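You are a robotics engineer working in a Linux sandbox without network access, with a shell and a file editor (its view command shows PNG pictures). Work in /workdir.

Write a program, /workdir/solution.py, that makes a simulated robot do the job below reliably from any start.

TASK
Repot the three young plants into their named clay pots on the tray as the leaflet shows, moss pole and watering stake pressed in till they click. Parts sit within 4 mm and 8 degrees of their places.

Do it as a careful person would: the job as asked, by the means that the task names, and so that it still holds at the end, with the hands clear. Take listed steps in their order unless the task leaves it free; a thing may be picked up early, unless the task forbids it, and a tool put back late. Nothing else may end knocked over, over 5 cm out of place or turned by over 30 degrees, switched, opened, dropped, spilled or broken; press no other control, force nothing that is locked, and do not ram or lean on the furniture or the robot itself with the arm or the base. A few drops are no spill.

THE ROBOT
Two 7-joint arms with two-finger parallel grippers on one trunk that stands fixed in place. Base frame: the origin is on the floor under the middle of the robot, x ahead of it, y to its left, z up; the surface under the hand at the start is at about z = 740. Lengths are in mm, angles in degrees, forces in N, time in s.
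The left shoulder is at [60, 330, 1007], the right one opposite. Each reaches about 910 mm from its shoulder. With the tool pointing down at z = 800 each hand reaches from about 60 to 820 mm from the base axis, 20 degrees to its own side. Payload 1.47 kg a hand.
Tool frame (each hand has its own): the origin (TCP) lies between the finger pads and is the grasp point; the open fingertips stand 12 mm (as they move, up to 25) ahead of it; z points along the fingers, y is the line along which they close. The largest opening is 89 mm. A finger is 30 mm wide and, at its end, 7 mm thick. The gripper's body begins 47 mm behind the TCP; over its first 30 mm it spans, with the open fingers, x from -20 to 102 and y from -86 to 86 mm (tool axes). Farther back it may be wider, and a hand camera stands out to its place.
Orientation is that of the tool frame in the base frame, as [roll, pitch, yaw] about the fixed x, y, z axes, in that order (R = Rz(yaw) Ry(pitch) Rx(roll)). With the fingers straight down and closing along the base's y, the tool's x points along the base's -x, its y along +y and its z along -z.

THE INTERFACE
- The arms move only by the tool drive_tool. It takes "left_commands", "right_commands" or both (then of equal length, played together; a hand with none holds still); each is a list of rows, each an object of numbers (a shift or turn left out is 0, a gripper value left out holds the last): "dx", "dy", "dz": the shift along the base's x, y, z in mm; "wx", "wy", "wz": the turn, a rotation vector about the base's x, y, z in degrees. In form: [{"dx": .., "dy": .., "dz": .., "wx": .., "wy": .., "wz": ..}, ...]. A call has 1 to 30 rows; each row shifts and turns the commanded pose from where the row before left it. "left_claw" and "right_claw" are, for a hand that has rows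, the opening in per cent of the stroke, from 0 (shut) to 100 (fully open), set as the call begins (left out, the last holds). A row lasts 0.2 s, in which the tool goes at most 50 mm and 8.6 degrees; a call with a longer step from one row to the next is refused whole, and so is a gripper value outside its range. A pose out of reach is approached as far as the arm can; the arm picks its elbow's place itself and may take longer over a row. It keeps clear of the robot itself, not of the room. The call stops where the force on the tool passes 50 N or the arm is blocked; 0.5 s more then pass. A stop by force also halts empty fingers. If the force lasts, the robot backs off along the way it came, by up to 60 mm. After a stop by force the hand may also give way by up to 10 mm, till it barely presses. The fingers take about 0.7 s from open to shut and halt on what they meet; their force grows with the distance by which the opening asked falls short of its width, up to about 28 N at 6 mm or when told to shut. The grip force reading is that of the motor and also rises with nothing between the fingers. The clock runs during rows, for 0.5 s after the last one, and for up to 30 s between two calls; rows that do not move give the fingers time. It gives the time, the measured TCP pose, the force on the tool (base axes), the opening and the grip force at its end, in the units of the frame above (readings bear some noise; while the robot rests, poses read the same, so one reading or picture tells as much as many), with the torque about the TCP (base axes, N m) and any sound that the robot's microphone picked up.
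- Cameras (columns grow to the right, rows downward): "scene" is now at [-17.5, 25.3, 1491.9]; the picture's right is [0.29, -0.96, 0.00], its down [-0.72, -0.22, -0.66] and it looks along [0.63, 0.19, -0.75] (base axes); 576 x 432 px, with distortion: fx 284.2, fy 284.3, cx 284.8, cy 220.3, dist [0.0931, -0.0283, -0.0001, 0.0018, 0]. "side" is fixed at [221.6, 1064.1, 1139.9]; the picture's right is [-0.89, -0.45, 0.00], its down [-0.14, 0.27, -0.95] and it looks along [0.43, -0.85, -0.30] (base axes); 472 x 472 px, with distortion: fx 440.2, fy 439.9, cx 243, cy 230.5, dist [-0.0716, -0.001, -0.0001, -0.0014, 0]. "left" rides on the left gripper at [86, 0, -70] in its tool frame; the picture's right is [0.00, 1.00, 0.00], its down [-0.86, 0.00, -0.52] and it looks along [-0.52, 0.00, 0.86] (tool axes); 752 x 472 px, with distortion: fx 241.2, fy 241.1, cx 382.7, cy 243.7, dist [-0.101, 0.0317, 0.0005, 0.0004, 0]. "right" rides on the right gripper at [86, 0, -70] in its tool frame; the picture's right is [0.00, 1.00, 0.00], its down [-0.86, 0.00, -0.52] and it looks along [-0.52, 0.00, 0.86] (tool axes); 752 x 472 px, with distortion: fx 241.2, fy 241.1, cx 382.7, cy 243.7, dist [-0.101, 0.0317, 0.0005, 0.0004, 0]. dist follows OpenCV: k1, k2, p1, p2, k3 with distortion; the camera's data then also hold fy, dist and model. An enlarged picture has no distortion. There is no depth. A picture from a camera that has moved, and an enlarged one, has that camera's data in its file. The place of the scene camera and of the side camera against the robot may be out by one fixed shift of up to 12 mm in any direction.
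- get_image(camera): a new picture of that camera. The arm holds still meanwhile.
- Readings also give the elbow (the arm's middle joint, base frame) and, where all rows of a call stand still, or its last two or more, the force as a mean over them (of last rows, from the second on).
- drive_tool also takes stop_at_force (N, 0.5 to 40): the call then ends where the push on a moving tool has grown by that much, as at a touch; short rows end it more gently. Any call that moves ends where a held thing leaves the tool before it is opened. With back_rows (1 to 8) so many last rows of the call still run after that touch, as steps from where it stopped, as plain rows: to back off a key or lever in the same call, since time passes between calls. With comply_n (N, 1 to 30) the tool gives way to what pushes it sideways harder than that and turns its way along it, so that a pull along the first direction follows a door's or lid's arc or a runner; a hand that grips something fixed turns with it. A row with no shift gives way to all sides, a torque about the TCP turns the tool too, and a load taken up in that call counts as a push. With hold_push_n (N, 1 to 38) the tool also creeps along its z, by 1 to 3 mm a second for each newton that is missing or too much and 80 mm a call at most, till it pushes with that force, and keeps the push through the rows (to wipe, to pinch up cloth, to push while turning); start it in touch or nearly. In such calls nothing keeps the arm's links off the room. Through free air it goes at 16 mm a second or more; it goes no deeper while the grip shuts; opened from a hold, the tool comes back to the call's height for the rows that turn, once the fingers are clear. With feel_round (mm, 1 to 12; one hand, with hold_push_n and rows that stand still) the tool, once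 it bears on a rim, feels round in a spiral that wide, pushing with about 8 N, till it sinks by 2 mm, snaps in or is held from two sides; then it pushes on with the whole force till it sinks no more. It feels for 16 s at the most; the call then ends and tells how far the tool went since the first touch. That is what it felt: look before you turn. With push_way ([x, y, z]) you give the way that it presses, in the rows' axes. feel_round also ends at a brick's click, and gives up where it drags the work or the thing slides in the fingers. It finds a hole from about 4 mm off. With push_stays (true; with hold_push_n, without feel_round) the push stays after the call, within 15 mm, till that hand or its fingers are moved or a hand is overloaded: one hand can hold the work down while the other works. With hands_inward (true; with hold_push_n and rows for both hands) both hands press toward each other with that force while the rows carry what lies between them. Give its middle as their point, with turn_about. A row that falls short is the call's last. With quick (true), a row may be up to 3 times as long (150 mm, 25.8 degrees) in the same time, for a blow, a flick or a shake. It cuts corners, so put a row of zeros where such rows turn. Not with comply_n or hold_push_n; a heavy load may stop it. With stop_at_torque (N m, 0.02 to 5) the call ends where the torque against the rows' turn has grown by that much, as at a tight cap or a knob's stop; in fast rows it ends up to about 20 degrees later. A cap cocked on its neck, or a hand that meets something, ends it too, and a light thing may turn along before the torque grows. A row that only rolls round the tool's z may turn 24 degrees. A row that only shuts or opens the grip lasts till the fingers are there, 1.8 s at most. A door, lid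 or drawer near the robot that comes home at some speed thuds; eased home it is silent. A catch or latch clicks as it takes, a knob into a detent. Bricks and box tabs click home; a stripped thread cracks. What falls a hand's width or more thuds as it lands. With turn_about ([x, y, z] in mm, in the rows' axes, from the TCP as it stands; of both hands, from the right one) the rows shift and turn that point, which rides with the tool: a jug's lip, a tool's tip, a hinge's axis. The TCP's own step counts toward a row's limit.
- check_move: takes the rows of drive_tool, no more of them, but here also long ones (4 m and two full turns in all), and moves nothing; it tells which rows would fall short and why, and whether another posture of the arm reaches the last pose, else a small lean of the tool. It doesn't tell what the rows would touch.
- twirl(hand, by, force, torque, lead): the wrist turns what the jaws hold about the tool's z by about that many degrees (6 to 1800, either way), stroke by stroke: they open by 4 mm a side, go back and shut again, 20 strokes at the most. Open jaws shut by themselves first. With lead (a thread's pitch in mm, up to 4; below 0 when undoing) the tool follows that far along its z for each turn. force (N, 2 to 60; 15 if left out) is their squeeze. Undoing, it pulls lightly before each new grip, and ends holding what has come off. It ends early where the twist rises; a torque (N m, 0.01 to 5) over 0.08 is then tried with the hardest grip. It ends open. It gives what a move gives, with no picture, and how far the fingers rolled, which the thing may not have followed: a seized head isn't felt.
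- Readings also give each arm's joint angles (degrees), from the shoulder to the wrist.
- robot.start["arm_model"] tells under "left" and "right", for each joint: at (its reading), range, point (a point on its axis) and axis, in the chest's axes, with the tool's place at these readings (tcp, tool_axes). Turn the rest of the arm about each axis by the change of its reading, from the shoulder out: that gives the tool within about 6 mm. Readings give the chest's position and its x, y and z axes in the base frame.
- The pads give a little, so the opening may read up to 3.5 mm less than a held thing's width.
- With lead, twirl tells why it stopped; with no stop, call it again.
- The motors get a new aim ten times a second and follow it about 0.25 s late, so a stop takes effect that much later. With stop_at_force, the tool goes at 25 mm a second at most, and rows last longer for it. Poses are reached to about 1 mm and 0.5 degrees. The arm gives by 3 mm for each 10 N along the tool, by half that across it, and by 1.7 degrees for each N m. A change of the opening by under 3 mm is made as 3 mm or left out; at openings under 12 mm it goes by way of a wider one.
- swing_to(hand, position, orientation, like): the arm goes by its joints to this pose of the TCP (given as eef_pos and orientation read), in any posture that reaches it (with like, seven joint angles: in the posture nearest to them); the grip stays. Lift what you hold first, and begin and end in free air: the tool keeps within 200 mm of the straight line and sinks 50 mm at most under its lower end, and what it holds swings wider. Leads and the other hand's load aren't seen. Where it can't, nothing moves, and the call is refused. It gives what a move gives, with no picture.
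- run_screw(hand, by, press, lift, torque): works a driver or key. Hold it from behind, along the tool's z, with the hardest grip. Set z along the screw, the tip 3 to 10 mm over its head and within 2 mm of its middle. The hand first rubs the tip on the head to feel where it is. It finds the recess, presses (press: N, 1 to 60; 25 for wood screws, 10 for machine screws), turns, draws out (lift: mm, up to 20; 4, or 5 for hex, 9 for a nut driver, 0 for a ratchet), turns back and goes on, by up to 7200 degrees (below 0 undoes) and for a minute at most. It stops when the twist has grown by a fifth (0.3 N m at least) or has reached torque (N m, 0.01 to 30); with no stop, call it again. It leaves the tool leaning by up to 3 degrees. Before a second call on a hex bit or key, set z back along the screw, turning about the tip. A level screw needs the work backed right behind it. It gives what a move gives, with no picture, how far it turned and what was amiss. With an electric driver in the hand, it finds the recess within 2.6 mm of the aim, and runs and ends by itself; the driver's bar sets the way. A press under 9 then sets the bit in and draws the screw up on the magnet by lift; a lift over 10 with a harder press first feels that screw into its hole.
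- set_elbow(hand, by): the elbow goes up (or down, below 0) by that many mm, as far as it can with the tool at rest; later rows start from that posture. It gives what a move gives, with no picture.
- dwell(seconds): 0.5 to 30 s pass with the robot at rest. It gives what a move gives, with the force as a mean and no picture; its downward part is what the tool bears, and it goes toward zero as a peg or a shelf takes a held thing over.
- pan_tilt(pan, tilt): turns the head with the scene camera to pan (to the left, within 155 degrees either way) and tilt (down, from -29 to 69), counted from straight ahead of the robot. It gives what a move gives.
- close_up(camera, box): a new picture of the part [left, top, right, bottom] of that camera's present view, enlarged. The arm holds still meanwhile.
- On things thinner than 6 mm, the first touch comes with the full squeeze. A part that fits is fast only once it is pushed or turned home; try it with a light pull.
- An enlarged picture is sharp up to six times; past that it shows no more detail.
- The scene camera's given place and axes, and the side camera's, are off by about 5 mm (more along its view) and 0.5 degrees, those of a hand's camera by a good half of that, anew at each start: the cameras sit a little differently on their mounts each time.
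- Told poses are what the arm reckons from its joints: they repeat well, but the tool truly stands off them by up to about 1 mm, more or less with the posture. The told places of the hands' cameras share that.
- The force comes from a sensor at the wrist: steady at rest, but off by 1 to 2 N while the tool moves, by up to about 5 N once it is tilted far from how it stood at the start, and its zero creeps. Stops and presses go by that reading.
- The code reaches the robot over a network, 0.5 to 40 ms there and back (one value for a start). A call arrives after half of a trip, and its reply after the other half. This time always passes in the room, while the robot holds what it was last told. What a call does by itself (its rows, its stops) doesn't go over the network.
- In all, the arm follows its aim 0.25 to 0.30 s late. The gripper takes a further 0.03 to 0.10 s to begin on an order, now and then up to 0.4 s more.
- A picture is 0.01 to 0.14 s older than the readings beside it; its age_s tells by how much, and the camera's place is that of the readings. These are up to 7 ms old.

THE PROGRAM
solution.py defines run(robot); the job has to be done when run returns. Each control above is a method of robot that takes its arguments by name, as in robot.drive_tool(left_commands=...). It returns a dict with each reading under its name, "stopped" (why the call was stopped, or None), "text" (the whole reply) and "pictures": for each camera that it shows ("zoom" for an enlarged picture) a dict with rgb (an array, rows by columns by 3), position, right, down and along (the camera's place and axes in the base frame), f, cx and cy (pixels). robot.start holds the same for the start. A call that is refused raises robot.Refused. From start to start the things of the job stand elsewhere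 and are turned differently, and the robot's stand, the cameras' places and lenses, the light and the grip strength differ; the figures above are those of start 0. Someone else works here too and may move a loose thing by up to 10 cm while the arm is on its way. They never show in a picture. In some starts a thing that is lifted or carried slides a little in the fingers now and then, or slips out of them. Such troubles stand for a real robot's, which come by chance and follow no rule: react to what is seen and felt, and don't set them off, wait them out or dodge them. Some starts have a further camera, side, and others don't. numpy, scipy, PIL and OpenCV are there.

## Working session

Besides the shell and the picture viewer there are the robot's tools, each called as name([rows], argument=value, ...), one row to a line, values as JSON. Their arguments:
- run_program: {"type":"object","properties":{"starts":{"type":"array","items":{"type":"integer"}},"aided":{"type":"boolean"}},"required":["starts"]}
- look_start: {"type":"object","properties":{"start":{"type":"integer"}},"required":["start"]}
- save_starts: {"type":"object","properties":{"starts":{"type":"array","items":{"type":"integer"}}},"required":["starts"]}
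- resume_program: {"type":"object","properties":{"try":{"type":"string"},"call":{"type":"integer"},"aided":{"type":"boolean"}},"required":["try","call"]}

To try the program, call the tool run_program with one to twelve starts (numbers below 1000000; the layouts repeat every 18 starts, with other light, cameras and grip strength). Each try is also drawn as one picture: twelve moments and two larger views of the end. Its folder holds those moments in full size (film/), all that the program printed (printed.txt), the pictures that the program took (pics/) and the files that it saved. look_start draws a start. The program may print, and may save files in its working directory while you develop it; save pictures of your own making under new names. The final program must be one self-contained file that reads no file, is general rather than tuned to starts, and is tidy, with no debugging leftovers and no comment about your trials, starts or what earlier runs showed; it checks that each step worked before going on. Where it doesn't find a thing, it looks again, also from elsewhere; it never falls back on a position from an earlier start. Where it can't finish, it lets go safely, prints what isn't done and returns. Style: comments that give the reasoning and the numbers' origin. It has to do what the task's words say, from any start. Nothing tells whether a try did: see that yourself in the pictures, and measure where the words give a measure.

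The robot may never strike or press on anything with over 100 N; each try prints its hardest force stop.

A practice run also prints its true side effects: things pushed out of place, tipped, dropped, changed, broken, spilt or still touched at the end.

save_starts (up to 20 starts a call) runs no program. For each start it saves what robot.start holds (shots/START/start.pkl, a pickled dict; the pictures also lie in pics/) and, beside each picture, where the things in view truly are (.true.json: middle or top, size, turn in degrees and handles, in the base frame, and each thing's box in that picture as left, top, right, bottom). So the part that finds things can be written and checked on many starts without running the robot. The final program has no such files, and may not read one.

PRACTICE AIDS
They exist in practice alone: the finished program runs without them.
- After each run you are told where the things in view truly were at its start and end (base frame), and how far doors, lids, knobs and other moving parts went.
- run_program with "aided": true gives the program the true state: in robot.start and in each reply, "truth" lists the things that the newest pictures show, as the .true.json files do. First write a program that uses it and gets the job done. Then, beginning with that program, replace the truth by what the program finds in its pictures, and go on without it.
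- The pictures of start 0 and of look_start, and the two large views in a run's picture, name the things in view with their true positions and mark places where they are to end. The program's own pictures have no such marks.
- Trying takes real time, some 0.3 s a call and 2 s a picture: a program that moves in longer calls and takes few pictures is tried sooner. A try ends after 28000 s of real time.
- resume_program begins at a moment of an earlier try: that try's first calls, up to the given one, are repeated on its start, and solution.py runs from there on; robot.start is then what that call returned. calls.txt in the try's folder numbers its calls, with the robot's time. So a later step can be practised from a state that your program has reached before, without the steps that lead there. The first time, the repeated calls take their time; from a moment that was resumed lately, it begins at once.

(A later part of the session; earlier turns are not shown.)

```bash
cd /workdir && cat src/78_eyes.py src/74_finding.py src/76_survey.py
```

```text
class Eyes:
    """Takes the pictures, and keeps the model of the bench true to them."""

    # Where the hands look down from, as (hand, x, y); the second round only where something is missing.
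    POSTS = (((0, 500, 450), (0, 500, 130), (1, 540, -150)), ((0, 450, 620), (0, 640, 290), (1, 640, 20), (1, 480, -330)))

    def __init__(self, job):
        self.job, self.robot, self.bench = job, job.robot, job.bench
        self.mounts = {hand: true_mount(job.state["pictures"][hand.name]) for hand in job.hands}
        self.faint, self.unread = set(), set()

    @staticmethod
    def picture(reply):
        return next(iter(reply["pictures"].values()))

    def look(self, hand, load=None):
        """A new picture, with its camera placed in the base frame and in the tool's."""
        picture = self.picture(self.robot.get_image(camera=hand.name))
        mount, balls = self.mounts[hand], hand_balls(round(hand.opening))
        others = placed(inverse(hand.tool), screens_of(self.bench.things, load))[0]
        return View(picture, hand.tool @ mount, placed(hand.tool, balls)[0]), View(picture, mount, np.vstack([balls, others]))

    def survey(self):
        survey = Survey(self.bench, [])
        for posts in self.POSTS:
            for k, x, y in posts:
                hand = self.job.hands[k]
                # Leaning by 24 degrees, the hand has its camera look nearly straight down.
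                self.job.lead(hand, hand.kinematics.postures(pose((x, y, 1150), tool_axes(0, 24, 180)))[0])
                hand.set_claw(Hand.STROKE)
                survey.views.append(self.look(hand)[0])
            missing = survey.missing()
            if not missing:
                break
        moved = {thing for thing in self.bench.things if thing.T is not survey.old[thing]}
        self.faint -= moved
        self.unread |= moved & set(self.bench.pots)
        if missing:
            raise Trouble("not to be found: " + ", ".join(thing.name for thing in missing))
        # In their pots the plants stand apart, and their yaws show best from overhead. A cane goes round with its plant.
        for plant in self.bench.plants:
            if self.bench.is_home(plant, 15, 180):
                cane, plant.T = self.bench.cane_in(plant), upright(*plant.at, yaw_of(survey.seen[plant]))
                if cane:
                    cane.T = self.bench.home(cane)[1]

    def read_labels(self):
        """The head sees the collars from the side. Its place is known less well, so each pot is sought anew in its picture."""
        pots = [pot for pot in self.bench.pots if pot in self.unread]
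        if not pots:
            return
        self.job.park_both()
        self.job.state = self.robot.pan_tilt(pan=12, tilt=48)
        whole = View(self.picture(self.robot.get_image(camera="scene")))
        size = np.array(whole.tone.shape[1::-1])
        for pot in pots:
            middle = pot.at + Pot.HEIGHT / 2 * UP
            half = size * max(75 / whole.scale(middle) / size[1], 1 / 12)
            centre = np.clip(whole.pixels(middle), half, size - half)
            box = [int(edge) for edge in (*centre - half, *centre + half)]
            view = View(self.picture(self.robot.close_up(camera="scene", box=box)))
            fix = locate([view], pot, pot.T, self.bench.things, 42)
            if fix.match > 0.4:
                view.place = shifted(view.place, pot.at - fix.T[:3, 3])
                pot.T = upright(*pot.at, label_yaw(view, pot, self.bench.things))
                self.unread.remove(pot)

    def check(self, view, thing, span, enough, doubt=0.0):
        """Looks for a standing part round its last place, and corrects that: fully where enough edge points are in sight.
        A picture may err by 2.5 mm; the share doubt of that much is not believed. Gives the number of those points
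        if the part is there, minus that if it is gone, and 0 if the picture doesn't tell."""
        fix = locate([view], thing, thing.T, self.bench.things, span, 3 if thing is self.bench.tray else 10)
        if fix.count < 25 or fix.match < thing.sure:
            return -fix.count * (fix.count >= 25 and fix.match < 0.7 * thing.sure)
        if isinstance(thing, Cane) and fix.count < 100 and norm((view.eye - thing.at)[:2]) > 80:
            # Seen from the side with its foot hidden, its distance is a guess.
            return fix.count
        yaw, depth = slots([view], fix.T) if isinstance(thing, Disc) else (0, 0)
        seen = upright(*fix.T[:3, 3], yaw) if depth > 0.02 else fix.T
        change = np.linalg.norm(apply(seen, thing.cloud) - thing.points(), axis=1).mean()
        share = min((fix.count - 20) / (enough - 20), 1) * (1 - doubt * 2.5 / max(change, 2.5))
        thing.T = Leg(thing.T, seen, True).at([share])[0]
        return fix.count

    def first_alarm(self, thing):
        """An alarm is raised once. If the survey then finds the part where it was, it is merely hard to see from close by."""
        first = thing not in self.faint
        self.faint.add(thing)
        return first

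    def miss(self, thing):
        if self.first_alarm(thing):
            raise Trouble(f"the {thing.name} is not where it was")

    def find(self, hand, thing, span):
        if self.check(self.look(hand)[0], thing, span, 30) < 0:
            self.miss(thing)

    def seek(self, hand, move):
        """A part that has slipped is looked for under the hand, so that the hand's way out can lead round it."""
        thing, view = move.thing, self.look(hand)[0]
        below = upright(*thing.at[:2], BENCH, yaw_of(thing.T))
        places = ((below, 70), (move.source, 15), (shifted(move.target, -thing.drop * move.final * UP), 15))
        fix = max((locate([view], thing, T, self.bench.things, span, 40) for T, span in places), key=merit)
        seen = is_disc([view], fix) if isinstance(thing, Disc) else fix.match > thing.sure
        thing.T = fix.T if seen else below

    def has_slid(self, hand, thing):
        """Whether a part that was just lifted sits so badly that it had better be taken anew."""
        fix = track(self.look(hand, thing)[1], thing, hand.hold)
        if fix.count < 25 or fix.match > thing.sure and norm((fix.T - hand.hold)[:3, 3]) < 13:
            return False
        return self.first_alarm(thing)

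    def watch(self, hand, holder):
        """Looks how the load sits in the fingers, and where its holder is. The load may hide most of that; then the tray
        vouches for it."""
        view, inner = self.look(hand, hand.load)
        fix = track(inner, hand.load, hand.hold)
        if isinstance(hand.load, Plant) and fix.count >= 25 and fix.match < 0.7 * hand.load.sure:
            hand.report_slide()
        if fix.match > hand.load.sure and fix.count >= 25:
            slid = norm((fix.T - hand.hold)[:3, 3]) > hand.load.noise or norm(turn_between(fix.T, hand.hold)) > 3
            # Of a change that may be mere noise, each picture adds a third of the shift between the pads.
            hand.hold = fix.T if slid else shifted(hand.hold, (fix.T @ inverse(hand.hold))[:3, 3] / 3)
            hand.load.T = hand.tool @ hand.hold
        if holder is not None:
            evidence = self.check(view, holder, 12, 60, 0.25 if holder is self.bench.tray else 0.5)
            if -80 < evidence <= 0 and holder is not self.bench.tray:
                support = self.check(view, self.bench.tray, 12, 60, 1.0)
                evidence = support if support > 0 else evidence + support
            if evidence < -35:
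                self.miss(holder)


# ---------------------------------------------------------------- finding the parts in pictures

Fix = namedtuple("Fix", "T match count")
FAR_ABOVE = 2000 * UP


def screens_of(things, but):
    """The things as balls so large that no ray slips through between them."""
    return np.vstack([Thing.screens] + [placed(thing.T, thing.balls * (1, 1, 1, 3))[0] for thing in things
                                        if thing is not but and thing.T is not None])


def sights_of(views, thing, T, others=(), held=False):
    """For each view, that part of the thing's outline at T which nothing hides."""
    screens = np.vstack([placed(T, thing.screens)[0], screens_of(others, thing)])
    outlines = [thing.outline(apply(inverse(T), view.eye)) for view in views]
    return [(view, outline[view.shows(apply(T, outline[:, :3]), screens) & (held | (outline[:, 2] >= thing.sunk))])
            for view, outline in zip(views, outlines)]


def trial_turns(thing, T, turn, step):
    """Yaws so close that no point of the thing moves by more than one and a half steps between them."""
    pitch = np.degrees(1.5 * step / np.abs(thing.cloud @ T[:2, :3].T).max())
    return [0.0] if thing.round else np.linspace(-turn, turn, 2 * int(turn / pitch) + 3)


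def locate(views, thing, T, others, span=12.0, turn=8.0):
    """The thing within span (mm) of T, at the same height and turned about the vertical by turn (degrees) at most.
    The count tells how many edge points are in sight."""
    step = max(span / 12, 1.0)
    for stage in ("search", "fit"):
        sights = sights_of(views, thing, T, others)
        count = sum(len(outline) for _, outline in sights)
        if count < 20:
            return Fix(T, 0.0, count)
        if stage == "search":
            T = search(sights, T, span, step, trial_turns(thing, T, turn, step))[0]
    rolls = 4 * is_fallen(T)
    return Fix(*fit_outline(sights, T, (4, 4, rolls / 4, rolls, rolls, 4 * (not thing.round)), (2.0 * step, 2.0, 1.5)), count)


def hunt(views, thing, others, around, span, turn=0.0, count=3, known=()):
    """All the places within span of around where the thing matches, the best first. Those in known are always tried."""
    outline, starts = thing.outline(FAR_ABOVE), [T for T in known if T is not None]
    for group in [views] + [[view] for view in views] * thing.round:
        starts += search([(view, outline) for view in group], around, span, 2.5, trial_turns(thing, around, turn, 3.5), count)
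    fixes = [locate(views, thing, T, others, 6.0, 5.0) for T in apart(starts, lambda T: T, 6.0)]
    return apart(sorted((fix for fix in fixes if fix.match > thing.sure), key=merit, reverse=True), lambda fix: fix.T, 40.0)


def hunt_fallen(views, plant, others, around, span):
    """The places where the plant matches lying on its side. Its root ball is sought first, which looks the same
    however it has rolled."""
    def ball_of(outline):
        return outline[outline[:, 2] < 72]

    def fitted(T, part, spread):
        sights = [(view, part(outline)) for view, outline in sights_of(views, plant, T, others)]
        return Fix(*fit_outline(sights, T, spread, (12, 6, 3), apply(T, 35 * UP)), sum(len(outline) for _, outline in sights))

    around = around @ Plant.FALLEN
    outline = ball_of(plant.outline(FAR_ABOVE @ around[:3, :3]))
    starts = search([(view, outline) for view in views], around, span, 5.0, range(0, 360, 15), 40)
    balls = [fitted(T, ball_of, (8, 8, 0, 0, 0, 15)) for T in starts]
    fixes = [fitted(ball.T @ upright(0, 0, 0, roll), np.array, (4, 4, 1, 6, 6, 6))
             for ball in sorted(balls, key=merit)[-3:] for roll in range(0, 360, 15)]
    return [locate(views, plant, fix.T, others, 4.0, 2.0) for fix in sorted(fixes, key=merit)[-2:]]


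def merit(fix):
    """A match counts for less where little of the thing is in sight."""
    return fix.match * fix.count / (fix.count + 15)


def apart(entries, pose_of, distance):
    kept = []
    for entry in entries:
        if all(norm((pose_of(entry) - pose_of(other))[:2, 3]) > distance for other in kept):
            kept.append(entry)
    return kept


def warmth(views, T):
    """Red over blue on the far inner wall of a pot at T: most for terracotta, least for slate."""
    wall, tones = circle_edge(47, 91, WARM), []
    for view in views:
        points = apply(T, wall[~facing(apply(inverse(T), view.eye), wall, -0.1), :3])
        tones += list(view.colours(view.pixels(points[view.shows(points)])) @ WARM)
    return np.median(tones) if tones else 0.0


def slots(views, T):
    """A disc's twelve dark slots as a wave round its top: the yaw nearest to that of T, and the depth in the clearest view."""
    points = np.vstack([ring(radius, Disc.THICK, 120) for radius in (16, 18, 20, 22)])
    wave, sums = np.exp(12j * np.arctan2(points[:, 1], points[:, 0])), [0j]
    for view in views:
        seen = view.shows(apply(T, points))
        if seen.sum() > 100:
            light = view.colours(view.pixels(apply(T, points[seen]))) @ LIGHT
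            sums.append(np.mean((np.median(light) - light).clip(-0.3, 0.5) * wave[seen]))
    return yaw_of(T) + np.degrees(np.angle(sum(sums))) / 12, np.abs(sums).max()


def is_disc(views, fix):
    """By outline and slots together, as a soft picture shows little of the slots. More is asked for in a pot,
    whose bare floor has a disc's outline too."""
    return fix.match > 0.6 and fix.match + 20 * slots(views, fix.T)[1] > (1.28 if fix.T[2, 3] > BENCH + 3 else 1.0)


def label_yaw(view, pot, others):
    """A pot's yaw (0 to 180) from the print on its collar: there the colour changes sharply from degree to degree."""
    aside = np.arange(-74.0, 75)
    angles = bearing(view.eye - pot.at) + aside
    points = pot.at + np.array([[54.4 * heading(angle) + z * UP for angle in angles] for z in (89, 90.5, 92, 93.5)])
    colours = view.colours(view.pixels(points))
    # Toward the pot's sides the letters crowd together and blur: less change is asked for there, and it counts for less.
    frontal = np.cos(np.radians(aside)) ** 2
    change = np.linalg.norm(np.gradient(colours, axis=1), axis=-1).mean(0) / (0.04 + 0.12 * frontal)
    seen = frontal * view.shows(points[1], screens_of(others, pot))
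    printed = np.minimum(ndimage.grey_closing(change, 5), 1) * seen
    # With the letters closed over, the paper is a band that is bluer than any of the pots; it ends 41 degrees from its middle.
    paper = ndimage.grey_closing(colours[..., 2], (1, 9)).mean(0)
    rise = np.clip(ndimage.correlate1d(paper, [-1, -1, 0, 1, 1]) / 0.6, -1, 1) * ndimage.minimum_filter1d(seen, 5)
    yaws = np.arange(180.0)
    off_middle = wrap(angles - yaws[:, None] - 90, 180)
    ends = -np.sign(off_middle) * (np.abs(np.abs(off_middle) - 41) < 1.5)
    score = (np.abs(off_middle) < pot.lettering) @ (printed - 0.45 * seen) + 3 * ends @ rise
    return yaws[ndimage.gaussian_filter1d(score, 1.5, mode="wrap").argmax()]


def track(view, thing, hold):
    """The held thing's pose in the tool's frame, in which the view is given too. It may have slid along the pads
    or swivelled between them. A cane's lean shows only at its lower end."""
    sights, fixes = sights_of([view], thing, hold, held=True), []
    swivel = 0.2 if thing.round and np.sum(sights[0][1][:, 2] < 45) < 10 else thing.swivel
    slides = [(0, 0, 0), (0, 0, 6), (0, 0, -6), (6, 0, 0), (-6, 0, 0), *np.outer((-12, -19, -26), hold[:3, 2])]
    turns = [*3 * np.eye(3), *-3 * np.eye(3), *[(0, turn, 0) for turn in (-6, -4.5, -1.5, 1.5, 4.5, 6)]] if swivel > 1 else []
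    for change in [(*slide, 0, 0, 0) for slide in slides] + [(0, 0, 0, *turn) for turn in turns]:
        T = nudged(hold, np.array(change, float), np.zeros(3))
        T, _ = fit_outline(sights, T, (5, 1, 5, swivel, swivel, swivel), (5.0, 3.0, 1.5), np.zeros(3))
        fixes.append(Fix(T, match(sights, T), len(sights[0][1])))
    best = max(fixes, key=lambda fix: fix.match - 0.004 * norm(fix.T[:3, 3] - hold[:3, 3]))
    sights = sights_of([view], thing, best.T, held=True)
    return Fix(*fit_outline(sights, best.T, (2, 0.5, 2, *[swivel / 2] * 3), (2.0, 1.2), np.zeros(3)), best.count)


class Survey:
    """Finds every part afresh in pictures from overhead. What stands as it did keeps its pose, which was taken from closer."""

    MIDDLE, SPAN = upright(610, 150, BENCH), (310, 570)

    def __init__(self, bench, views):
        self.bench, self.views = bench, views
        self.old, self.seen = {thing: thing.T for thing in bench.things}, {}
        self.riders = [thing for thing in bench.things if thing.T is not None and bench.tray.T is not None
                       and thing is not bench.tray and Tray.bears(bench.tray.T, thing.at)]

    def others(self, thing):
        """Parts of the same kind are left out: at their old places they would hide the very thing that is sought."""
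        return [other for other in self.bench.things if type(other) is not type(thing)]

    def near(self, thing, T, guess):
        """Within what fits from overhead are off by: 6.5 mm, 10 among the leaves on the tray, and 12 degrees for a plant,
        2 for the long parts."""
        period, angle = (360, 12) if isinstance(thing, Plant) else (180, 180 if thing.round else 2)
        distance = 10 if thing in self.riders else 6.5
        return (guess is not None and norm((T - guess)[:3, 3]) < distance
                and abs(wrap(norm(turn_between(T, guess)), period)) < angle)

    def take(self, thing, T, *guesses):
        self.seen[thing] = T
        thing.T = None if T is None else next((guess for guess in (self.old[thing], *guesses) if self.near(thing, T, guess)), T)

    def find_one(self, thing, around, span, turn, count=3):
        fixes = hunt(self.views, thing, self.others(thing), around, span, turn, count, [self.old[thing]])
        self.take(thing, fixes[0].T if fixes else None)

    def grounded(self, T):
        return upright(*T[:2, 3], BENCH + Tray.FLOOR * Tray.bears(self.bench.tray.T, T[:3, 3]), yaw_of(T))

    def name_pots(self):
        """A pot that stands where one stood is that one; the rest go by their colours."""
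        pots = self.bench.pots
        places = sorted((self.grounded(pot.T) for pot in pots), key=lambda T: -warmth(self.views, T))
        order = max(permutations(places), key=lambda order: sum(self.near(pot, T, self.old[pot]) for pot, T in zip(pots, order)))
        for pot, T in zip(pots, order):
            self.take(pot, T)

    def find_among(self, things, holders):
        """Each thing is tried where it was, at its home and in the holders; the best matches are served first.
        A plant that is in none of these may have been turned there, or stand or lie anywhere on the bench."""
        places = {thing: [T for T in (self.old[thing], self.bench.home(thing)[1], *holders) if T is not None] for thing in things}
        found = {}
        for turn in (12, 180):
            trials = []
            for thing in things:
                if thing not in found:
                    others = self.others(thing)
                    fixes = [locate(self.views, thing, T, others, 10, turn)
                             for T in places[thing] if turn < 180 or not is_fallen(T)]
                    if turn == 180 and isinstance(thing, Plant):
                        fixes += hunt(self.views, thing, others, self.MIDDLE, self.SPAN, turn)
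                        fixes += hunt_fallen(self.views, thing, others, self.MIDDLE, self.SPAN)
                    trials += [(thing, fix) for fix in fixes if fix.match > thing.sure]
            for thing, fix in sorted(trials, key=lambda trial: -merit(trial[1])):
                if thing not in found and all(norm((fix.T - T)[:2, 3]) > 30 for T in found.values()):
                    found[thing] = fix.T
        for thing in things:
            self.take(thing, found.get(thing), *places[thing])

    def find_discs(self):
        """A disc that was seen in its pot from close by is taken to be there still. The others are shared out from
        left to right."""
        discs, loose = self.bench.discs, []
        others = self.others(discs[0])
        for disc in discs:
            fix, old = locate(self.views, disc, self.bench.home(disc)[1], others, 5), self.old[disc]
            if is_disc(self.views, fix) or old is not None and old[2, 3] > BENCH + 7:
                self.take(disc, self.bench.home(disc)[1])
            else:
                loose.append(disc)
        fixes = hunt(self.views, discs[0], others, self.MIDDLE, self.SPAN, 0, 6, [disc.T for disc in loose]) if loose else []
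        poses = [self.grounded(upright(*fix.T[:3, 3], slots(self.views, fix.T)[0])) for fix in fixes
                 if is_disc(self.views, fix) and all(norm((fix.T - pot.T)[:2, 3]) > 40 for pot in self.bench.pots)][:len(loose)]
        for disc, T in zip(loose, sorted(poses, key=lambda T: -T[1, 3]) + [None] * 3):
            self.take(disc, T)

    def missing(self):
        """Does the search, and gives the parts that it didn't find. Later stages need the earlier ones."""
        bench, pots = self.bench, self.bench.pots
        fixes = hunt(self.views, pots[0], self.others(pots[0]), self.MIDDLE, self.SPAN, 0, 5, [pot.T for pot in pots])
        for pot, T in zip(pots, [fix.T for fix in fixes] + [None] * 3):
            pot.T = T
        self.find_one(bench.pack, upright(650, -100, BENCH), (250, 330), 90)
        self.find_one(bench.block, self.MIDDLE, self.SPAN, 90, 6)
        self.find_one(bench.tray, upright(700, 150, BENCH, -90), (200, 350), 35)
        self.find_one(bench.leaflet, upright(840, 300, BENCH, -90), (80, 250), 20)
        missing = [thing for thing in (*pots, bench.pack, bench.block, bench.tray, bench.leaflet) if thing.T is None]
        if missing:
            return missing
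        for thing in self.riders:
            self.old[thing] = bench.tray.T @ inverse(self.old[bench.tray]) @ self.old[thing]
        self.old[bench.tray] = bench.tray.T
        self.name_pots()
        self.find_among(bench.plants, [bench.pack.cup(k) @ upright(0, 0, 0, turn) for k in (-1, 0, 1) for turn in (0, 180)])
        if all(plant.T is not None for plant in bench.plants):
            self.find_among(bench.canes, [bench.block.hole(k) for k in (-1, 1)])
        self.find_discs()
        return [thing for thing in bench.things if thing.T is None]
```

```bash
cd /workdir && cat src/50_things.py
```

```text
# ---------------------------------------------------------------- the parts
# Sizes are measured on close pictures. Each part's frame stands at the middle of its foot.

BENCH = 740.0


def lathe(profile, centre=(0, 0), spacing=4.0):
    """Surface points of a profile [(radius, z), ...] turned about the vertical."""
    steps = [np.linspace(a, b, int(norm(np.subtract(a, b)) / spacing) + 2)[:-1] for a, b in zip(profile, profile[1:])]
    return np.vstack([ring(r, z, int(2 * np.pi * r / spacing) + 1, centre) for r, z in np.vstack(steps + [profile[-1:]])])


def sheet(corner, edge_a, edge_b, spacing=5.0):
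    a, b = (np.linspace(0, 1, int(norm(edge) / spacing) + 2) for edge in (edge_a, edge_b))
    return (np.array(corner, float) + a[:, None, None] * np.array(edge_a) + b[None, :, None] * np.array(edge_b)).reshape(-1, 3)


def walls(length, width, height, spacing=5.0):
    corners = np.array([(1, 1, 0), (-1, 1, 0), (-1, -1, 0), (1, -1, 0), (1, 1, 0)]) * (length / 2, width / 2, 0)
    return np.vstack([sheet(a, b - a, height * UP, spacing) for a, b in zip(corners, corners[1:])])


def slab(centre, length, width, height):
    top = sheet((-length / 2, -width / 2, height), (length, 0, 0), (0, width, 0), 14)
    return np.vstack([walls(length, width, height, 14), top]) + (*centre, BENCH)


def stalk(joints, radius=2.6):
    line = np.vstack([np.linspace(a, b, int(norm(np.subtract(a, b)) / 3) + 2) for a, b in zip(joints, joints[1:])])
    return (line[:, None] + ring(radius, 0, 6)).reshape(-1, 3)


def leaf(base, tip, blade):
    """The two halves of a leaf's border, from its stalk to its tip. The blade gives one half in hundredths of the rib:
    along it, across it and out of its plane."""
    rib = np.subtract(tip, base)
    side = unit(np.cross(UP, rib))
    return [base + np.array(blade) / 100 @ np.array([rib, way * norm(rib) * side, np.cross(rib, side)]) for way in (1, -1)]


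def leaf_surface(half):
    border = np.vstack([np.linspace(a, b, 3, endpoint=False) for a, b in zip(half, half[1:])])
    rib = half[-1] - half[0]
    feet = half[0] + np.clip((border - half[0]) @ rib / (rib @ rib) - 0.1, 0, 1)[:, None] * rib
    return np.linspace(feet, border, 7).reshape(-1, 3)


def leaf_edges(half):
    runs = np.diff(half, axis=0)
    outward = np.cross(unit(runs), unit(np.cross(half[:-1] - half[0], runs).sum(0)))
    return np.vstack([np.c_[half[:-1] + share * runs, unit(runs), outward, np.tile(GREEN, (len(runs), 1))]
                      for share in (0.12, 0.37, 0.63, 0.88)])


def first_hit(eye, points, triangles):
    """Where the ray from the eye to each point first meets a triangle, in parts of its length; inf where it meets none."""
    corners = triangles - eye
    weights = np.einsum("tij,nj->nti", np.linalg.pinv(corners.transpose(0, 2, 1)), points - eye)
    return np.where((weights > 0).all(-1), 1 / np.maximum(weights.sum(-1), 1e-9), np.inf).min(1)


def as_balls(points, radius=2.0, grain=11.0):
    _, first = np.unique(np.round(points / grain), axis=0, return_index=True)
    return np.c_[points[first], np.full(len(first), radius)]


class Thing:
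    """A part on the bench; T is its pose as last seen. A part that is carried also has: slack, how much wider
    than the grip the fingers stand on the way in and out; lifts, the rise that frees it on the bench and in
    a holder; turns, the yaws that look alike; guarded, the height over its place from which it is aimed; entry, the
    height at which it is past all that it could land on; drop, how far it has to fall. sure is the match from which
    it counts as seen, swivel how many degrees it may well turn in the fingers, noise how many millimetres its place
    there is seen amiss, and sunk how much of it a holder hides."""

    turns, round = (0.0,), False
    drop, guarded, entry, sure, swivel, noise, sunk = 0.0, 16.0, 5.5, 0.5, 0.2, 2.5, 0.0
    screens = np.zeros((0, 4))

    def __init__(self, name, cloud):
        self.name, self.cloud, self.balls = name, cloud, as_balls(cloud)
        self.T, self.table = None, None

    @property
    def at(self):
        return self.T[:3, 3]

    def points(self):
        return apply(self.T, self.cloud)

    def outline(self, eye):
        """The edges that a camera at eye (in the part's frame) should see."""
        return np.vstack(self.edges(eye))

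    def lift_at(self, T):
        """The straight rise that frees the part where it stands, at T."""
        return self.lifts[int(T[2, 3] > BENCH + 7)]

    def grip_table(self):
        """The tool's poses on the part, the width between the fingers, and how much each grip is disliked."""
        if self.table is None:
            self.table = [np.array(column, float) for column in zip(*self.grips())]
        return self.table

    def shun(self, k):
        """After trouble with a grip, another is tried first."""
        self.grip_table()[2][k] += 8


class Tray(Thing):
    """Its x runs to the right along the rings, as in the leaflet."""

    PITCH, FLOOR = 135.0, 4.0

    def __init__(self):
        rings = [lathe([(38, 4), (40, 12), (45, 12)], (k * self.PITCH, 0)) for k in (-1, 0, 1)]
        super().__init__("tray", np.vstack([walls(410, 125, 20), *rings]))

    def edges(self, eye):
        rim, foot = box_edges(411.5, 126.5, 19, TEAL, 20), box_edges(405, 120, 2, TEAL, 20)
        return [rim[~facing(eye, rim, 0.15)], foot[facing(eye, foot, 0.15)],
                *(circle_edge(radius, 12, way * LIGHT, 24, (k * self.PITCH, 0))
                  for radius, way in ((45, 1), (40, -1)) for k in (-1, 0, 1))]

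    def ring(self, k):
        return self.T @ pose((k * self.PITCH, 0, self.FLOOR))

    @staticmethod
    def bears(T, point):
        """Whether the point is over the floor of a tray at T."""
        return bool(np.all(np.abs(apply(inverse(T), point)[:2]) < (200, 60)))


class Pack(Thing):
    """Its x runs from the elephant ear's cup to the monstera's."""

    PITCH, FLOOR = 115.0, 8.0

    def __init__(self):
        cups = [lathe([(35, 4), (44, 68), (47.5, 71), (47, 75), (44, 75)], (k * self.PITCH, 0)) for k in (-1, 0, 1)]
        super().__init__("nursery pack", np.vstack([walls(322, 85, 4), *cups]))
        self.screens = np.array([(k * self.PITCH, 0, z, 41 + z / 10) for k in (-1, 0, 1) for z in (20, 45)])

    def edges(self, eye):
        rims = np.vstack([circle_edge(48, 74, -LIGHT, 32, (k * self.PITCH, 0)) for k in (-1, 0, 1)])
        plate = box_edges(322, 85, 2, -LIGHT)
        return [rims[~facing(eye, rims, 0.13)], plate[facing(eye, plate, -0.15)]]

    def cup(self, k):
        return self.T @ pose((k * self.PITCH, 0, self.FLOOR))


class Block(Thing):
    """Its x runs from the stake's hole to the pole's."""

    def __init__(self):
        top = sheet((-52, -20, 38), np.array([104, 0, 0]), np.array([0, 40, 0]))
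        super().__init__("cane block", np.vstack([walls(116, 60, 5), walls(104, 40, 38), top]))

    def edges(self, eye):
        top, base = box_edges(104, 44, 38, WARM, spacing=5), box_edges(116, 60, 3, WARM, spacing=5)
        return [top[~facing(eye, top, -0.2)], base[facing(eye, base, -0.2)]]

    def hole(self, k):
        return self.T @ pose((30 * k, 0, 6))


class Leaflet(Thing):
    """An A3 card that leans back on a stand; only its place matters. Its x runs to the right along its lower edge."""

    SLOPE = np.array([0.0, 134.0, 265.0])

    def __init__(self):
        super().__init__("leaflet", np.vstack([sheet((-212, 0, 0), (424, 0, 0), edge, 8) for edge in (self.SLOPE, (0, 193, 0))]))

    def edges(self, eye):
        sides = [line_edge((way * 210, 3, 6), (way * 210, 0, 0) + 0.4 * self.SLOPE, (way, 0, 0), LIGHT) for way in (1, -1)]
        return [line_edge((-205, 0, 1), (205, 0, 1), (0, -1, 0), LIGHT, 40), *sides]


class Pot(Thing):
    """Too wide for the jaws, so it is pinched by its rim. Its two labels face its y and -y;
    their lettering reaches that many degrees to either side."""

    FLOOR, HEIGHT = 5.0, 101.0
    round = True
    slack, lifts, turns = (22, 16), (35.0, 35.0), (0.0, 180.0)

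    def __init__(self, name, lettering):
        self.lettering = lettering
        super().__init__(name, lathe([(0, 8), (31, 8), (48.7, 100), (53, 101), (54.5, 98), (54, 82), (49, 81), (35.7, 0)]))

    def edges(self, eye):
        outer, foot = circle_edge(54.6, 99.4, ANY, 72), circle_edge(35.7, 0, ANY)
        return [outer[~facing(eye, outer, 0.1)], circle_edge(49, 100.6, -LIGHT, 72), foot[facing(eye, foot, 0.3)],
                flank_edges(eye, (37.3, 8), (45.3, 57), ANY)]

    def grips(self):
        """The pads lie along the wall, which leans by 10 degrees; about their normal the hand may tilt freely."""
        for azimuth in range(0, 360, 15):
            for tilt in (0, 15, -15, 30, -30, 45, -45):
                for roll in (0, 180):
                    axes = rot((1, 0, 0), -10) @ tool_axes(0, tilt, roll)
                    yield upright(0, 0, 0, azimuth) @ pose((0, 49.4, 95), axes), 10, (tilt / 40) ** 2


class Disc(Thing):
    THICK = 8.0
    drop, entry, round = 28.0, 10.0, True
    slack, lifts, turns = (20, 7), (35.0, 90.0), np.arange(0.0, 360, 30)

    def __init__(self, name):
        super().__init__(name, lathe([(28, 0), (28, 8), (6, 8), (6, 28), (4, 31), (0, 31)], spacing=3.0))

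    def edges(self, eye):
        top, foot = circle_edge(28, self.THICK, LIGHT), circle_edge(28, 2, LIGHT)
        return [top[~facing(eye, top)], foot[facing(eye, top)]]

    def grips(self):
        """The fingertips take the top 16 mm of the peg, or as much as leaves their corner 4 mm over the disc. As they reach
        only 52 mm into a pot, the disc has to fall the last bit."""
        for azimuth in range(0, 360, 30):
            for tilt in (0, 8, 16, 24, 40, 55, 65):
                for roll in (0, 180):
                    axes, beyond = tool_axes(azimuth, tilt, roll), tilt / 5.5
                    height = max(15, self.THICK + 4 - beyond * axes[2, 2] + 15 * abs(axes[2, 0]))
                    yield pose((0, 0, height), axes) @ pose((0, 0, beyond - tip_reach(12))), 12, (tilt / 30) ** 2


class Plant(Thing):
    """A root ball with a stout stub to hold it by; the leaves lean toward its -y."""

    SOCKET, SEAT = (0.0, 22.0), 40.0
    # Toppled, it lies on the flank of its root ball, which flares by 9.2 degrees from a radius of 30 mm.
    FALLEN = pose((0, 0, 29.6), rot((0, 1, 0), 80.8))
    guarded, entry, sure, swivel, noise = 36.0, 16.0, 0.42, 3.0, 4.6
    slack, lifts = (22, 30), (40.0, 105.0)

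    def __init__(self, name, stub, top, girths, blade, shoots, holds):
        self.stub, self.top, self.girths, self.holds = stub, top, girths, holds
        self.joints = [np.array(joints, float) for joints, _ in shoots]
        halves = [half for joints, tip in shoots for half in leaf(joints[-1], tip, blade)]
        self.borders = np.vstack([leaf_edges(half) for half in halves])
        self.leaves = np.vstack([leaf_surface(half) for half in halves])
        self.facets = np.array([(0.9 * half[0] + 0.1 * half[-1], a, b) for half in halves for a, b in zip(half, half[1:])])
        self.stalks = np.vstack([stalk(joints) for joints in self.joints])
        self.ball = lathe([(0, 0), (30, 0), (41, 68), (36, 74), (0, 76)])
        self.screens = as_balls(lathe([(5, 80), (5, top)], stub), 5.0, 7.0)
        super().__init__(name, np.vstack([self.ball, lathe([(8.5, 72), (8.5, top), (0, top)], stub), self.leaves, self.stalks]))

    def edges(self, eye):
        soil, foot = circle_edge(41.3, 70.5, WARM, 64), circle_edge(29, 0, WARM, 24)
        bark = WARM if self.stub[1] > 0 else GREEN
        edges = [soil[facing(eye, soil, 0.16) == (eye[2] < 70)], foot[facing(eye, foot, 0.2) == (eye[2] > 0)],
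                 flank_edges(eye, (30.2, 6), (39.2, 62), WARM),
                 flank_edges(eye, (self.girths[0], 84), (self.girths[0], self.top - 12), bark, 12, self.stub)]
        # A leaf that is seen edge-on shows its curl rather than its border.
        slant = np.sum(np.cross(self.borders[:, 3:6], self.borders[:, 6:9]) * unit(eye - self.borders[:, :3]), 1)
        edges.append(self.borders[np.abs(slant) > 0.25])
        if self.stub[1] < 0 and eye[2] > 90:
            edges += [circle_edge(radius, 76, way * LIGHT, 24, self.SOCKET) for radius, way in ((11, 1), (7.7, -1))]
        for joints in self.joints:
            for a, b in zip(joints, joints[1:]):
                side = self.girths[1] * unit(np.cross(b - a, eye - a))
                edges += [line_edge(a + d, b + d, unit(d), GREEN, int(norm(b - a) / 6) + 2)[1:] for d in (side, -side)]
        return edges

    def outline(self, eye):
        """Leaves hide what is behind them, and green doesn't show against them."""
        edges = super().outline(eye)
        hit = first_hit(eye, edges[:, :3] + 2.5 * edges[:, 6:9], self.facets)
        return edges[hit > np.where((edges[:, 9:] == GREEN).all(1), 100, 1)]

    def grips(self):
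        """The jaws are centred on all that comes between them, stalks included. The last grips, round the root ball,
        only serve to stand a fallen plant up."""
        core = np.vstack([self.stalks, lathe([(8.5, 72), (8.5, self.top)], self.stub, 1.5)])
        for azimuths, tilt, roll, height, beyond, aside, lean, dislike in self.holds:
            for azimuth in azimuths:
                axes = rot(heading(azimuth), lean * np.sign(heading(azimuth)[0])) @ tool_axes(azimuth, tilt, roll)
                tool = pose((*self.stub, height), axes) @ pose((aside, 0, beyond - 24))
                x, y, z = apply(inverse(tool), core).T
                y = y[(np.abs(x) < 15) & (np.abs(z + 3) < 27)]
                yield tool @ pose((0, (y.min() + y.max()) / 2, 0)), round(np.ptp(y)), dislike
        for azimuth in range(0, 360, 15):
            yield pose((0, 0, 36), tool_axes(azimuth, 70, 180)) @ pose((0, 0, -8)), 77, np.inf


class Cane(Thing):
    """The moss pole or the watering stake: a peg of 32 mm under a body that is held near its top."""

    PEG = 32.0
    guarded, entry, swivel, noise, sunk = 44.0, 22.0, 2.5, 2.0, 30.0
    slack, turns, round = (26, 14), np.arange(0.0, 360, 15), True

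    def __init__(self, name, body, lift):
        super().__init__(name, lathe([(0, 0), (5, 4), (5, self.PEG), *body, (0, body[-1][1])], spacing=3.0))
        self.body, (self.radius, self.length) = body, body[-1]
        self.lifts = (50.0, lift)

    def edges(self, eye):
        """Seen from the side, only the lower end tells how far off the cane is and how it leans."""
        top = circle_edge(self.radius + 0.25, self.length, WARM if eye[2] > self.length + 30 else ANY, 32)
        edges = [top[facing(eye, top) == (eye[2] < self.length)],
                 *(flank_edges(eye, a, b, WARM, int((b[1] - a[1]) / 5)) for a, b in zip(self.body, self.body[1:]))]
        if norm(eye[:2]) > 80:
            shoulder = circle_edge(*self.body[0], ANY, 48)
            edges += [shoulder[facing(eye, shoulder, 0.1)],
                      flank_edges(eye, (1, -3.5), (4.6, 7.5), ANY, 7), flank_edges(eye, (4.6, 9), (4.6, 22), ANY, 4)]
        return edges + [circle_edge(10.5, self.length, -LIGHT, 32)] * bool(self.length < 150 < eye[2])

    def grips(self):
        """The camera should be well to the side, from where it sees the peg."""
        for azimuth in range(0, 360, 15):
            for tilt in (0, 15, 30, 45, 60, 75):
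                for roll in (0, 180):
                    tool = pose((0, 0, self.length - 14), tool_axes(azimuth, tilt, roll)) @ pose((0, 0, -5))
                    yield tool, round(2 * self.radius), (tilt / 60) ** 2 + 3 * (norm((tool @ MOUNT)[:2, 3]) < 90)


def make_plants():
    """Each plant: its stub's place and top, the radii of stub and stalks, the leaf's blade, the shoots and the holds.
    A shoot is its stalk's bends and its leaf's tip, triangulated from pictures. A hold is a way for the fingers between
    the stalks: azimuths, tilt, roll, height, how far the tips pass the stub, shift aside, lean, and dislike."""
    return [Plant("monstera", (0, -8), 133, (8.1, 1.8),
                  [(-4, 1, 5), (-20, 7, 2), (-29, 21, 2), (-21, 36, 4), (-8, 43, 3), (11, 46, 1), (36, 45, 4),
                   (65, 32, 2), (100, 0, 0)],
                  [([(-3.5, -13.5, 86), (-10.5, -16, 97), (-16, -19, 110), (-19.5, -22.6, 130), (-22.3, -27, 166)],
                    (-40, -42.5, 126)),
                   ([(3.5, -13.5, 86), (10.5, -16, 97), (16, -19, 110), (19.5, -22.6, 130), (22.3, -27, 175.5)],
                    (40, -42.5, 135.5)),
                   ([(0, -14, 86), (0, -19, 110), (0, -24, 140), (0, -30.2, 211.4)], (0, -58.2, 162.8))],
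                  [((2,), 84, 180, 105, 14, 0, 4.5, 2), ((178,), 80, 180, 106, 14, 0, 4.5, 2),
                   ((44,), 85, 180, 110, 11, 0, 7, 0.5), ((130,), 84, 180, 111, 11, 0, 7, 0), ((-43,), 60, 180, 105, 12, 0, 5, 0),
                   ((43,), 75, 180, 101, 10, 0, 7, 0.5), ((-90,), 45, 180, 114, -0.5, 0, 0, 0)]),
            Plant("money tree", (0, 8), 146, (8.8, 1.55),
                  [(-3, 1, 7), (-21, 28, 1), (-16, 52, -9), (3, 72, -18), (15, 58, -7), (19, 46, 2), (38, 57, -1), (62, 59, -6),
                   (58, 37, 3), (48, 18, 10), (72, 12, 6), (100, 0, 0)],
                  [([(0, 1.5, 129), (-6, -2.6, 135), (-13.5, -9, 148), (-21.5, -18.5, 179.5)], (-44, -46.8, 170.5)),
                   ([(0, 1.5, 129), (6, -2.6, 135), (13, -8, 148), (21.5, -18.5, 189.5)], (44, -46.8, 181)),
                   ([(0, 1.5, 129), (0, -6, 148), (0, -14.5, 175), (0, -26, 212.5)], (0, -62.4, 204))],
                  [(range(-180, 1, 15), 60, 180, 106, 14, 0, 0, 0), (range(-180, 180, 15), 75, 180, 105, 12, 0, 0, 0),
                   (range(-135, -44, 15), 40, 0, 104, 12, 0, 0, 1), (range(-180, 180, 15), 85, 180, 107, 12, 0, 0, 0.5)]),
            Plant("elephant ear", (0, -12), 124, (9.7, 2.8),
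                  [(-6, 2, 0), (-19, 4, 2), (-30, 12, 1), (-35, 23, 1), (-25, 38, 1), (-13, 45, 0), (8, 48, 0), (32, 47, 1),
                   (59, 35, 0), (100, 0, 0)],
                  [([(-1, -21, 82), (-4, -23.6, 110), (-6.4, -28, 140), (-8.3, -34.5, 185), (-10.7, -39.5, 229.8)],
                    (-18.1, -57.8, 168.2)),
                   ([(1, -22, 82), (8, -24.5, 110), (13.3, -27.5, 140), (18.1, -34.8, 184.5)], (29, -48.6, 135.3))],
                  [((-81,), 30, 0, 102, 13, 0, 0, 0.5), ((-81,), 45, 0, 104, 11, 0, 0, 0),
                   ((-81,), 60, 180, 105, 11, 0, 0, 0), ((-81,), 75, 180, 106, 10, 0, 0, 0),
                   ((-22,), 72, 180, 108, 13, 0, 4.5, 0.5), ((-3,), 77, 180, 108, 15, 0, 4.5, 0.5),
                   ((99,), 85, 180, 104, 13, 0, 0, 12)])]
```

```bash
cd /workdir && cat src/65_hands.py; cat log_tail.py; cat marg.py
```

```text
# ---------------------------------------------------------------- moving a hand

class Trouble(Exception):
    """A step did not go as it should."""


class Hand:
    STROKE = 88.8

    def __init__(self, rig, name, side):
        self.rig, self.name, self.side = rig, name, side
        self.kinematics = Kinematics(rig.state["arm_model"][name], np.array(rig.state["chest position"]))
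        self.gape = self.STROKE
        # The part in the fingers, its pose in the tool's frame, and the pose to back out to from round a part.
        self.load, self.hold, self.exit = None, None, None
        self.clicked, self.slipped = False, False
        # Beside the bench, where the arm hides nothing from the head and is out of the other's way.
        self.rest = pose((220, 800 * side, 1130), tool_axes(65 * side, 20, 90 * side))

    def reading(self, key):
        return np.array(self.rig.state[f"{self.name}_{key}"], float)

    @property
    def tool(self):
        return pose(self.reading("eef_pos"), Rotation.from_euler("xyz", self.reading("orientation"), degrees=True).as_matrix())

    @property
    def angles(self):
        return self.reading("joint angles")

    @property
    def opening(self):
        return float(self.reading("opening"))

    @property
    def at_rest(self):
        return norm(self.tool[:3, 3] - self.rest[:3, 3]) < 20

    def balls(self):
        if self.load is None:
            return hand_balls(self.gape)
        return np.vstack([hand_balls(round(self.opening)), placed(self.hold, self.load.balls)[0]])

    def call(self, rows, **options):
        self.rig.state = self.rig.robot.drive_tool(**{self.name + "_commands": rows}, **options)
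        self.clicked |= any(line.startswith("heard") and "snap" in line for line in self.rig.state["text"].splitlines())
        if self.load is not None:
            self.load.T = self.tool @ self.hold
            # Even a stalk reads over 2 mm.
            if self.opening < 1:
                name, self.load, self.slipped = self.load.name, None, True
                raise Trouble(f"the {name} slipped out of the fingers")
            if self.opening < 12 and isinstance(self.load, Plant) and not self.slipped:
                self.report_slide()
        return self.rig.state["stopped"]

    def report_slide(self):
        """A plant that has slid off its stub hangs by the stalks, about 35 mm lower."""
        self.hold, self.slipped = self.hold @ pose(-35 * UP), True
        self.load.T = self.tool @ self.hold
        raise Trouble(f"the {self.load.name} slid down in the fingers")

    def drive(self, tools, **options):
        """Through the poses, one a row, and one row at rest. Gives why it was stopped, or None."""
        tools = [self.tool, *tools]
        rows = [dict(zip(("dx", "dy", "dz", "wx", "wy", "wz"), np.r_[b[:3, 3] - a[:3, 3], turn_between(a, b)].tolist()))
                for a, b in zip(tools, tools[1:])] + [{}]
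        for part in np.array_split(np.array(rows), (len(rows) + 29) // 30):
            stopped = self.call(list(part), **options)
            if stopped:
                return stopped
        return None

    def follow(self, legs, pace=(44.0, 7.8), **options):
        stopped = self.drive([tool for leg in legs for tool in leg.paced(*pace)], **options)
        if stopped:
            raise Trouble(f"the {self.name} arm was stopped: {stopped}")
        if norm(self.tool[:3, 3] - legs[-1].end[:3, 3]) > 8 or norm(turn_between(self.tool, legs[-1].end)) > 4:
            raise Trouble(f"the {self.name} arm fell short")

    def glide(self, goal, pace=(22.0, 5.0), **options):
        self.follow([Leg(self.tool, goal)], pace, **options)

    def settle(self, goal, within=0.5):
        """A move ends up to 1.5 mm off; a second, short one takes that out."""
        for _ in range(2):
            if norm(self.tool[:3, 3] - goal[:3, 3]) > within or norm(turn_between(self.tool, goal)) > within / 2:
                self.glide(goal)

    def feel(self, goal, force, step=5.0):
        """Straight toward goal till the push grows by force. True if something was touched."""
        if self.drive(Leg(self.tool, goal).steps(step, 2.0), stop_at_force=force):
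            return True
        # Against less force the springy arm just stays behind its aim, which then has to be taken back.
        lag = (goal - self.tool)[:3, 3]
        if norm(lag) > 3.5:
            self.drive(Leg(self.tool, shifted(self.tool, -lag)).steps())
        return norm(lag) > 3.5

    def claw(self, gape):
        return {self.name + "_claw": float(np.clip(100 * gape / self.STROKE, 0, 100))}

    def set_claw(self, gape):
        self.gape = gape
        self.call([{}], **self.claw(gape))

    def swing(self, angles):
        goal = self.kinematics.chain(angles)[0]
        orientation = Rotation.from_matrix(goal[:3, :3]).as_euler("xyz", degrees=True)
        self.rig.state = self.rig.robot.swing_to(hand=self.name, position=goal[:3, 3].tolist(),
                                                 orientation=orientation.tolist(), like=np.array(angles).tolist())
        if self.rig.state["stopped"]:
            raise Trouble(f"the {self.name} arm was stopped: {self.rig.state['stopped']}")


import pickle, time, traceback
def lean_of(T): return np.degrees(np.arccos(np.clip(T[2, 2], -1, 1)))
LOG=[]; CALLS=[]; OUT=open('log.txt','w')
def say(*a): print(*a,file=OUT,flush=True)
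NAMES=['tray','pack','block','terracotta w','cream w','slate w','disc','disc','disc','monstera','money','ear','pole','stake']
class Spy:
    def __init__(s,r): s.r=r; s.start=r.start; s.Refused=r.Refused; s.truth=r.start.get('truth'); s.job=None
    def __getattr__(s,n):
        def f(**k):
            r=getattr(s.r,n)(**k); s.truth=r.get('truth'); j=s.job
            CALLS.append(dict(name=n,args={a:b for a,b in k.items() if 'commands' not in a},hand=[a[0] for a in k if 'commands' in a],**{a:b for a,b in r.items() if a not in('pictures','truth')}))
            if n in('get_image','close_up'):
                LOG.append(dict(tag=TAG[0],cam=k['camera'],call=len(CALLS),thing=j.move and j.bench.things.index(j.move.thing),pic=list(r['pictures'].values())[0],truth=r.get('truth') or [],state={a:b for a,b in j.state.items() if a not in('pictures','truth')},belief=[t.T for t in j.bench.things],load=[(h.load and j.bench.things.index(h.load),h.hold,h.gape) for h in j.hands]))
            h=[l for l in r['text'].split('\n') if l.startswith('heard')]
            if h: say('   HEARD',h,len(CALLS))
            if r.get('stopped') and 'as was asked' not in r['stopped']: say('   STOP',len(CALLS),r['stopped'][:150])
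            return r
        return f
TAG=['']
def true_pose(thing):
    j=SPY.job; k=j.bench.things.index(thing)
    c=[t for t in SPY.truth or [] if k<14 and NAMES[k] in t['name'] and 'cedar' not in t['name']]
    if not c or thing.T is None: return ''
    t=min(c,key=lambda t:norm(np.array(t['centre'][:2])-thing.at[:2]))
    T=upright(*t['centre'][:2],t['foot_top_z'][0],t['yaw'])@pose((0,9.2*isinstance(thing,Plant),0))
    per=360/len(thing.turns) if k>2 else 180
    return 'err %s y%d%s'%((thing.at-T[:3,3]).round().astype(int),round(wrap(yaw_of(thing.T)-t['yaw'],per)) if k<12 else 0,' TILT %s'%t['tilt'] if t['tilt']>1 else '')
def wrapm(cls,name,before=None,after=None):
    g=getattr(cls,name); static=isinstance(cls.__dict__[name],staticmethod)
    def f(*a,**k):
        c=before(*a,**k) if before else None
        r=g(*a,**k)
        if after: after(r,c,*a,**k)
        return r
    setattr(cls,name,staticmethod(f) if static else f)
def tag(t): return lambda *a,**k:TAG.__setitem__(0,t)
def head(): return 'c%d t%d'%(len(CALLS),SPY.job.state['t'])
def pk(j,m):
    g=m.grip; say('---',m.thing.name,m.hand.name,'az %d tilt %d %s'%(bearing(g[:3,2]),180-lean_of(g),'t' if g[2,0]>0 else ''),'final' if m.final else 'STOPOVER %s'%m.target[:2,3],head())
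wrapm(Job,'grasp',pk)
wrapm(Job,'straighten',lambda j,p:say('### straighten',p.name,round(j.bench.skew(p),1),true_pose(p)),lambda r,c,j,p:say('### after',round(j.bench.skew(p),1)))
wrapm(Job,'pick',None,lambda r,c,j,m:say('  lifted',head(),'op',m.hand.opening,'gf',m.hand.reading('grasp_force')))
wrapm(Eyes,'find',lambda e,h,t,s:TAG.__setitem__(0,{15:'entry',6:'grasp',10:'out'}[s]))
wrapm(Eyes,'watch',lambda e,h,o:(TAG.__setitem__(0,'near'),h.hold)[1],lambda r,c,e,h,o:say('    load m %.2f'%LAST[0].match,('SLID %s %s'%((h.hold-c)[:3,3].round(1),turn_between(c,h.hold).round(1))) if norm((h.hold-c)[:3,3])>1.5 or norm(turn_between(c,h.hold))>.1 else '',true_pose(h.load)))
_track=track
def track(v,t,h):
    f=_track(v,t,h); LAST[:]=[f,h]; return f
LAST=[]
wrapm(Eyes,'has_slid',tag('lift'),lambda r,c,e,h,t:say('    lift p%d'%(len(LOG)-1),'SLID!' if r else '','m %.2f/%d'%(LAST[0].match,LAST[0].count),(LAST[0].T-LAST[1])[:3,3].round(1),turn_between(LAST[1],LAST[0].T).round(0)))
wrapm(Eyes,'check',lambda e,v,t,*a:t.T,lambda r,c,e,v,t,*a:say('   ',TAG[0],'p%d'%(len(LOG)-1),t.name[:12],'ev',r,'moved',(t.T-c)[:2,3].round(1),'y%.0f'%wrap(yaw_of(t.T)-yaw_of(c)),true_pose(t)))
wrapm(Eyes,'survey',lambda e:(TAG.__setitem__(0,'over'),say('=== survey',head())),lambda r,c,e:say('  ',head(),'open',[e.bench.things.index(t) for t in e.job.open_parts()],'skew',[round(float(e.bench.skew(p)),1) for p in e.bench.plants],[true_pose(p) for p in e.bench.plants],[t.at[:2].round().astype(int).tolist() for t in e.bench.things]))
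wrapm(Eyes,'read_labels',lambda e:(TAG.__setitem__(0,'label'),[p.T for p in e.bench.pots],len(e.unread))[1:],lambda r,c,e:c[1] and say('=== labels',head(),[round(wrap(yaw_of(p.T)-yaw_of(T),180)) for p,T in zip(e.bench.pots,c[0])],[round(wrap(yaw_of(p.T)-yaw_of(e.bench.tray.T),180)) for p in e.bench.pots],'unread',len(e.unread)))
def fl(r,c,h,goal,force,step=5.):
    if r or step<=3: say('    feel',force,'stop' if r else 'free','short',(h.tool-goal)[:3,3].round(1),'F',h.reading('contact_force'),'c%d'%len(CALLS))
wrapm(Hand,'feel',None,fl)
_ti=Trouble.__init__
def ti(s,*a): _ti(s,*a); say('!!! TROUBLE',*a,head())
Trouble.__init__=ti
_ji=Job.__init__
def ji(s,r): SPY.job=s; _ji(s,r)
Job.__init__=ji
_run=run
def run(robot):
    global SPY
    SPY=Spy(robot)
    try: _run(SPY)
    except Exception: traceback.print_exc(file=OUT); print(traceback.format_exc()[-400:])
    say('END',head(),'cpu',round(time.process_time()))
    pickle.dump(dict(start=robot.start,data=LOG,calls=CALLS),open('data.pkl','wb')); OUT.close()
import pickle,glob,sys,numpy as np
def w(a,p): return (a+p/2)%p-p/2
def judge(T):
    """T: list of (name,centre,yaw)"""
    g=lambda n:[t for t in T if n in t[0]]
    tr=g('tray')[-1]; ty=-90+w(tr[2]+90,180); c=np.array(tr[1][:2]); d=lambda a:np.array([np.cos(np.radians(a)),np.sin(np.radians(a))])
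    out=[]; worst=[0,0]
    def add(n,e,a,z):
        out.append('%s %.1f/%d%s'%(n,np.linalg.norm(e),a,' Z%+d'%z if abs(z)>1 else '')); worst[0]=max(worst[0],np.linalg.norm(e)); worst[1]=max(worst[1],abs(a))
    for k,(pn,ln,z,ya,cn,cz) in enumerate((('terracotta','monstera',869,0,'moss pole',908),('cream','money',865,0,None,0),('slate','elephant',881,110,'stake',859))):
        ring=c+(k-1)*135*d(ty); p=g(pn+' w')[-1]; pc=np.array(p[1][:2]); add(pn[:2],pc-ring,w(p[2]-ty,180),p[1][2]-794)
        ds=[t for t in g('disc') if np.linalg.norm(t[1][:2]-pc)<30]
        if ds: add('d',ds[-1][1][:2]-pc,0,ds[-1][1][2]-764)
        else: out.append('d ?')
        l=g(ln)[-1]; o=l[1][:2]+(8.8,10.06,8.84)[k]*d(l[2]+90)+(.5,-.1,.1)[k]*d(l[2]); add(ln[:3],o-pc,w(l[2]-ty-ya,360),l[1][2]-z); out[-1]+='(%.1f/%d)'%(np.linalg.norm(o-ring),w(l[2]-ya-p[2],180))
        if cn: q=g(cn)[-1]; add('c',q[1][:2]-(o+22*d(l[2]+90)),0,q[1][2]-cz)
    return '%.1f %d | '%tuple(worst)+' '.join(out)
if __name__=='__main__':
  for f in sorted(sum((glob.glob(f'runs/{a}*/data.pkl') for a in sys.argv[1:]),[])):
    D=pickle.load(open(f,'rb')); T=[(t['name'],t['centre'],t['yaw']) for d in D['data'] for t in d['truth'] if 'yaw' in t]
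    try: print(f[5:-9],judge(T))
    except Exception as e: print(f,e)
```

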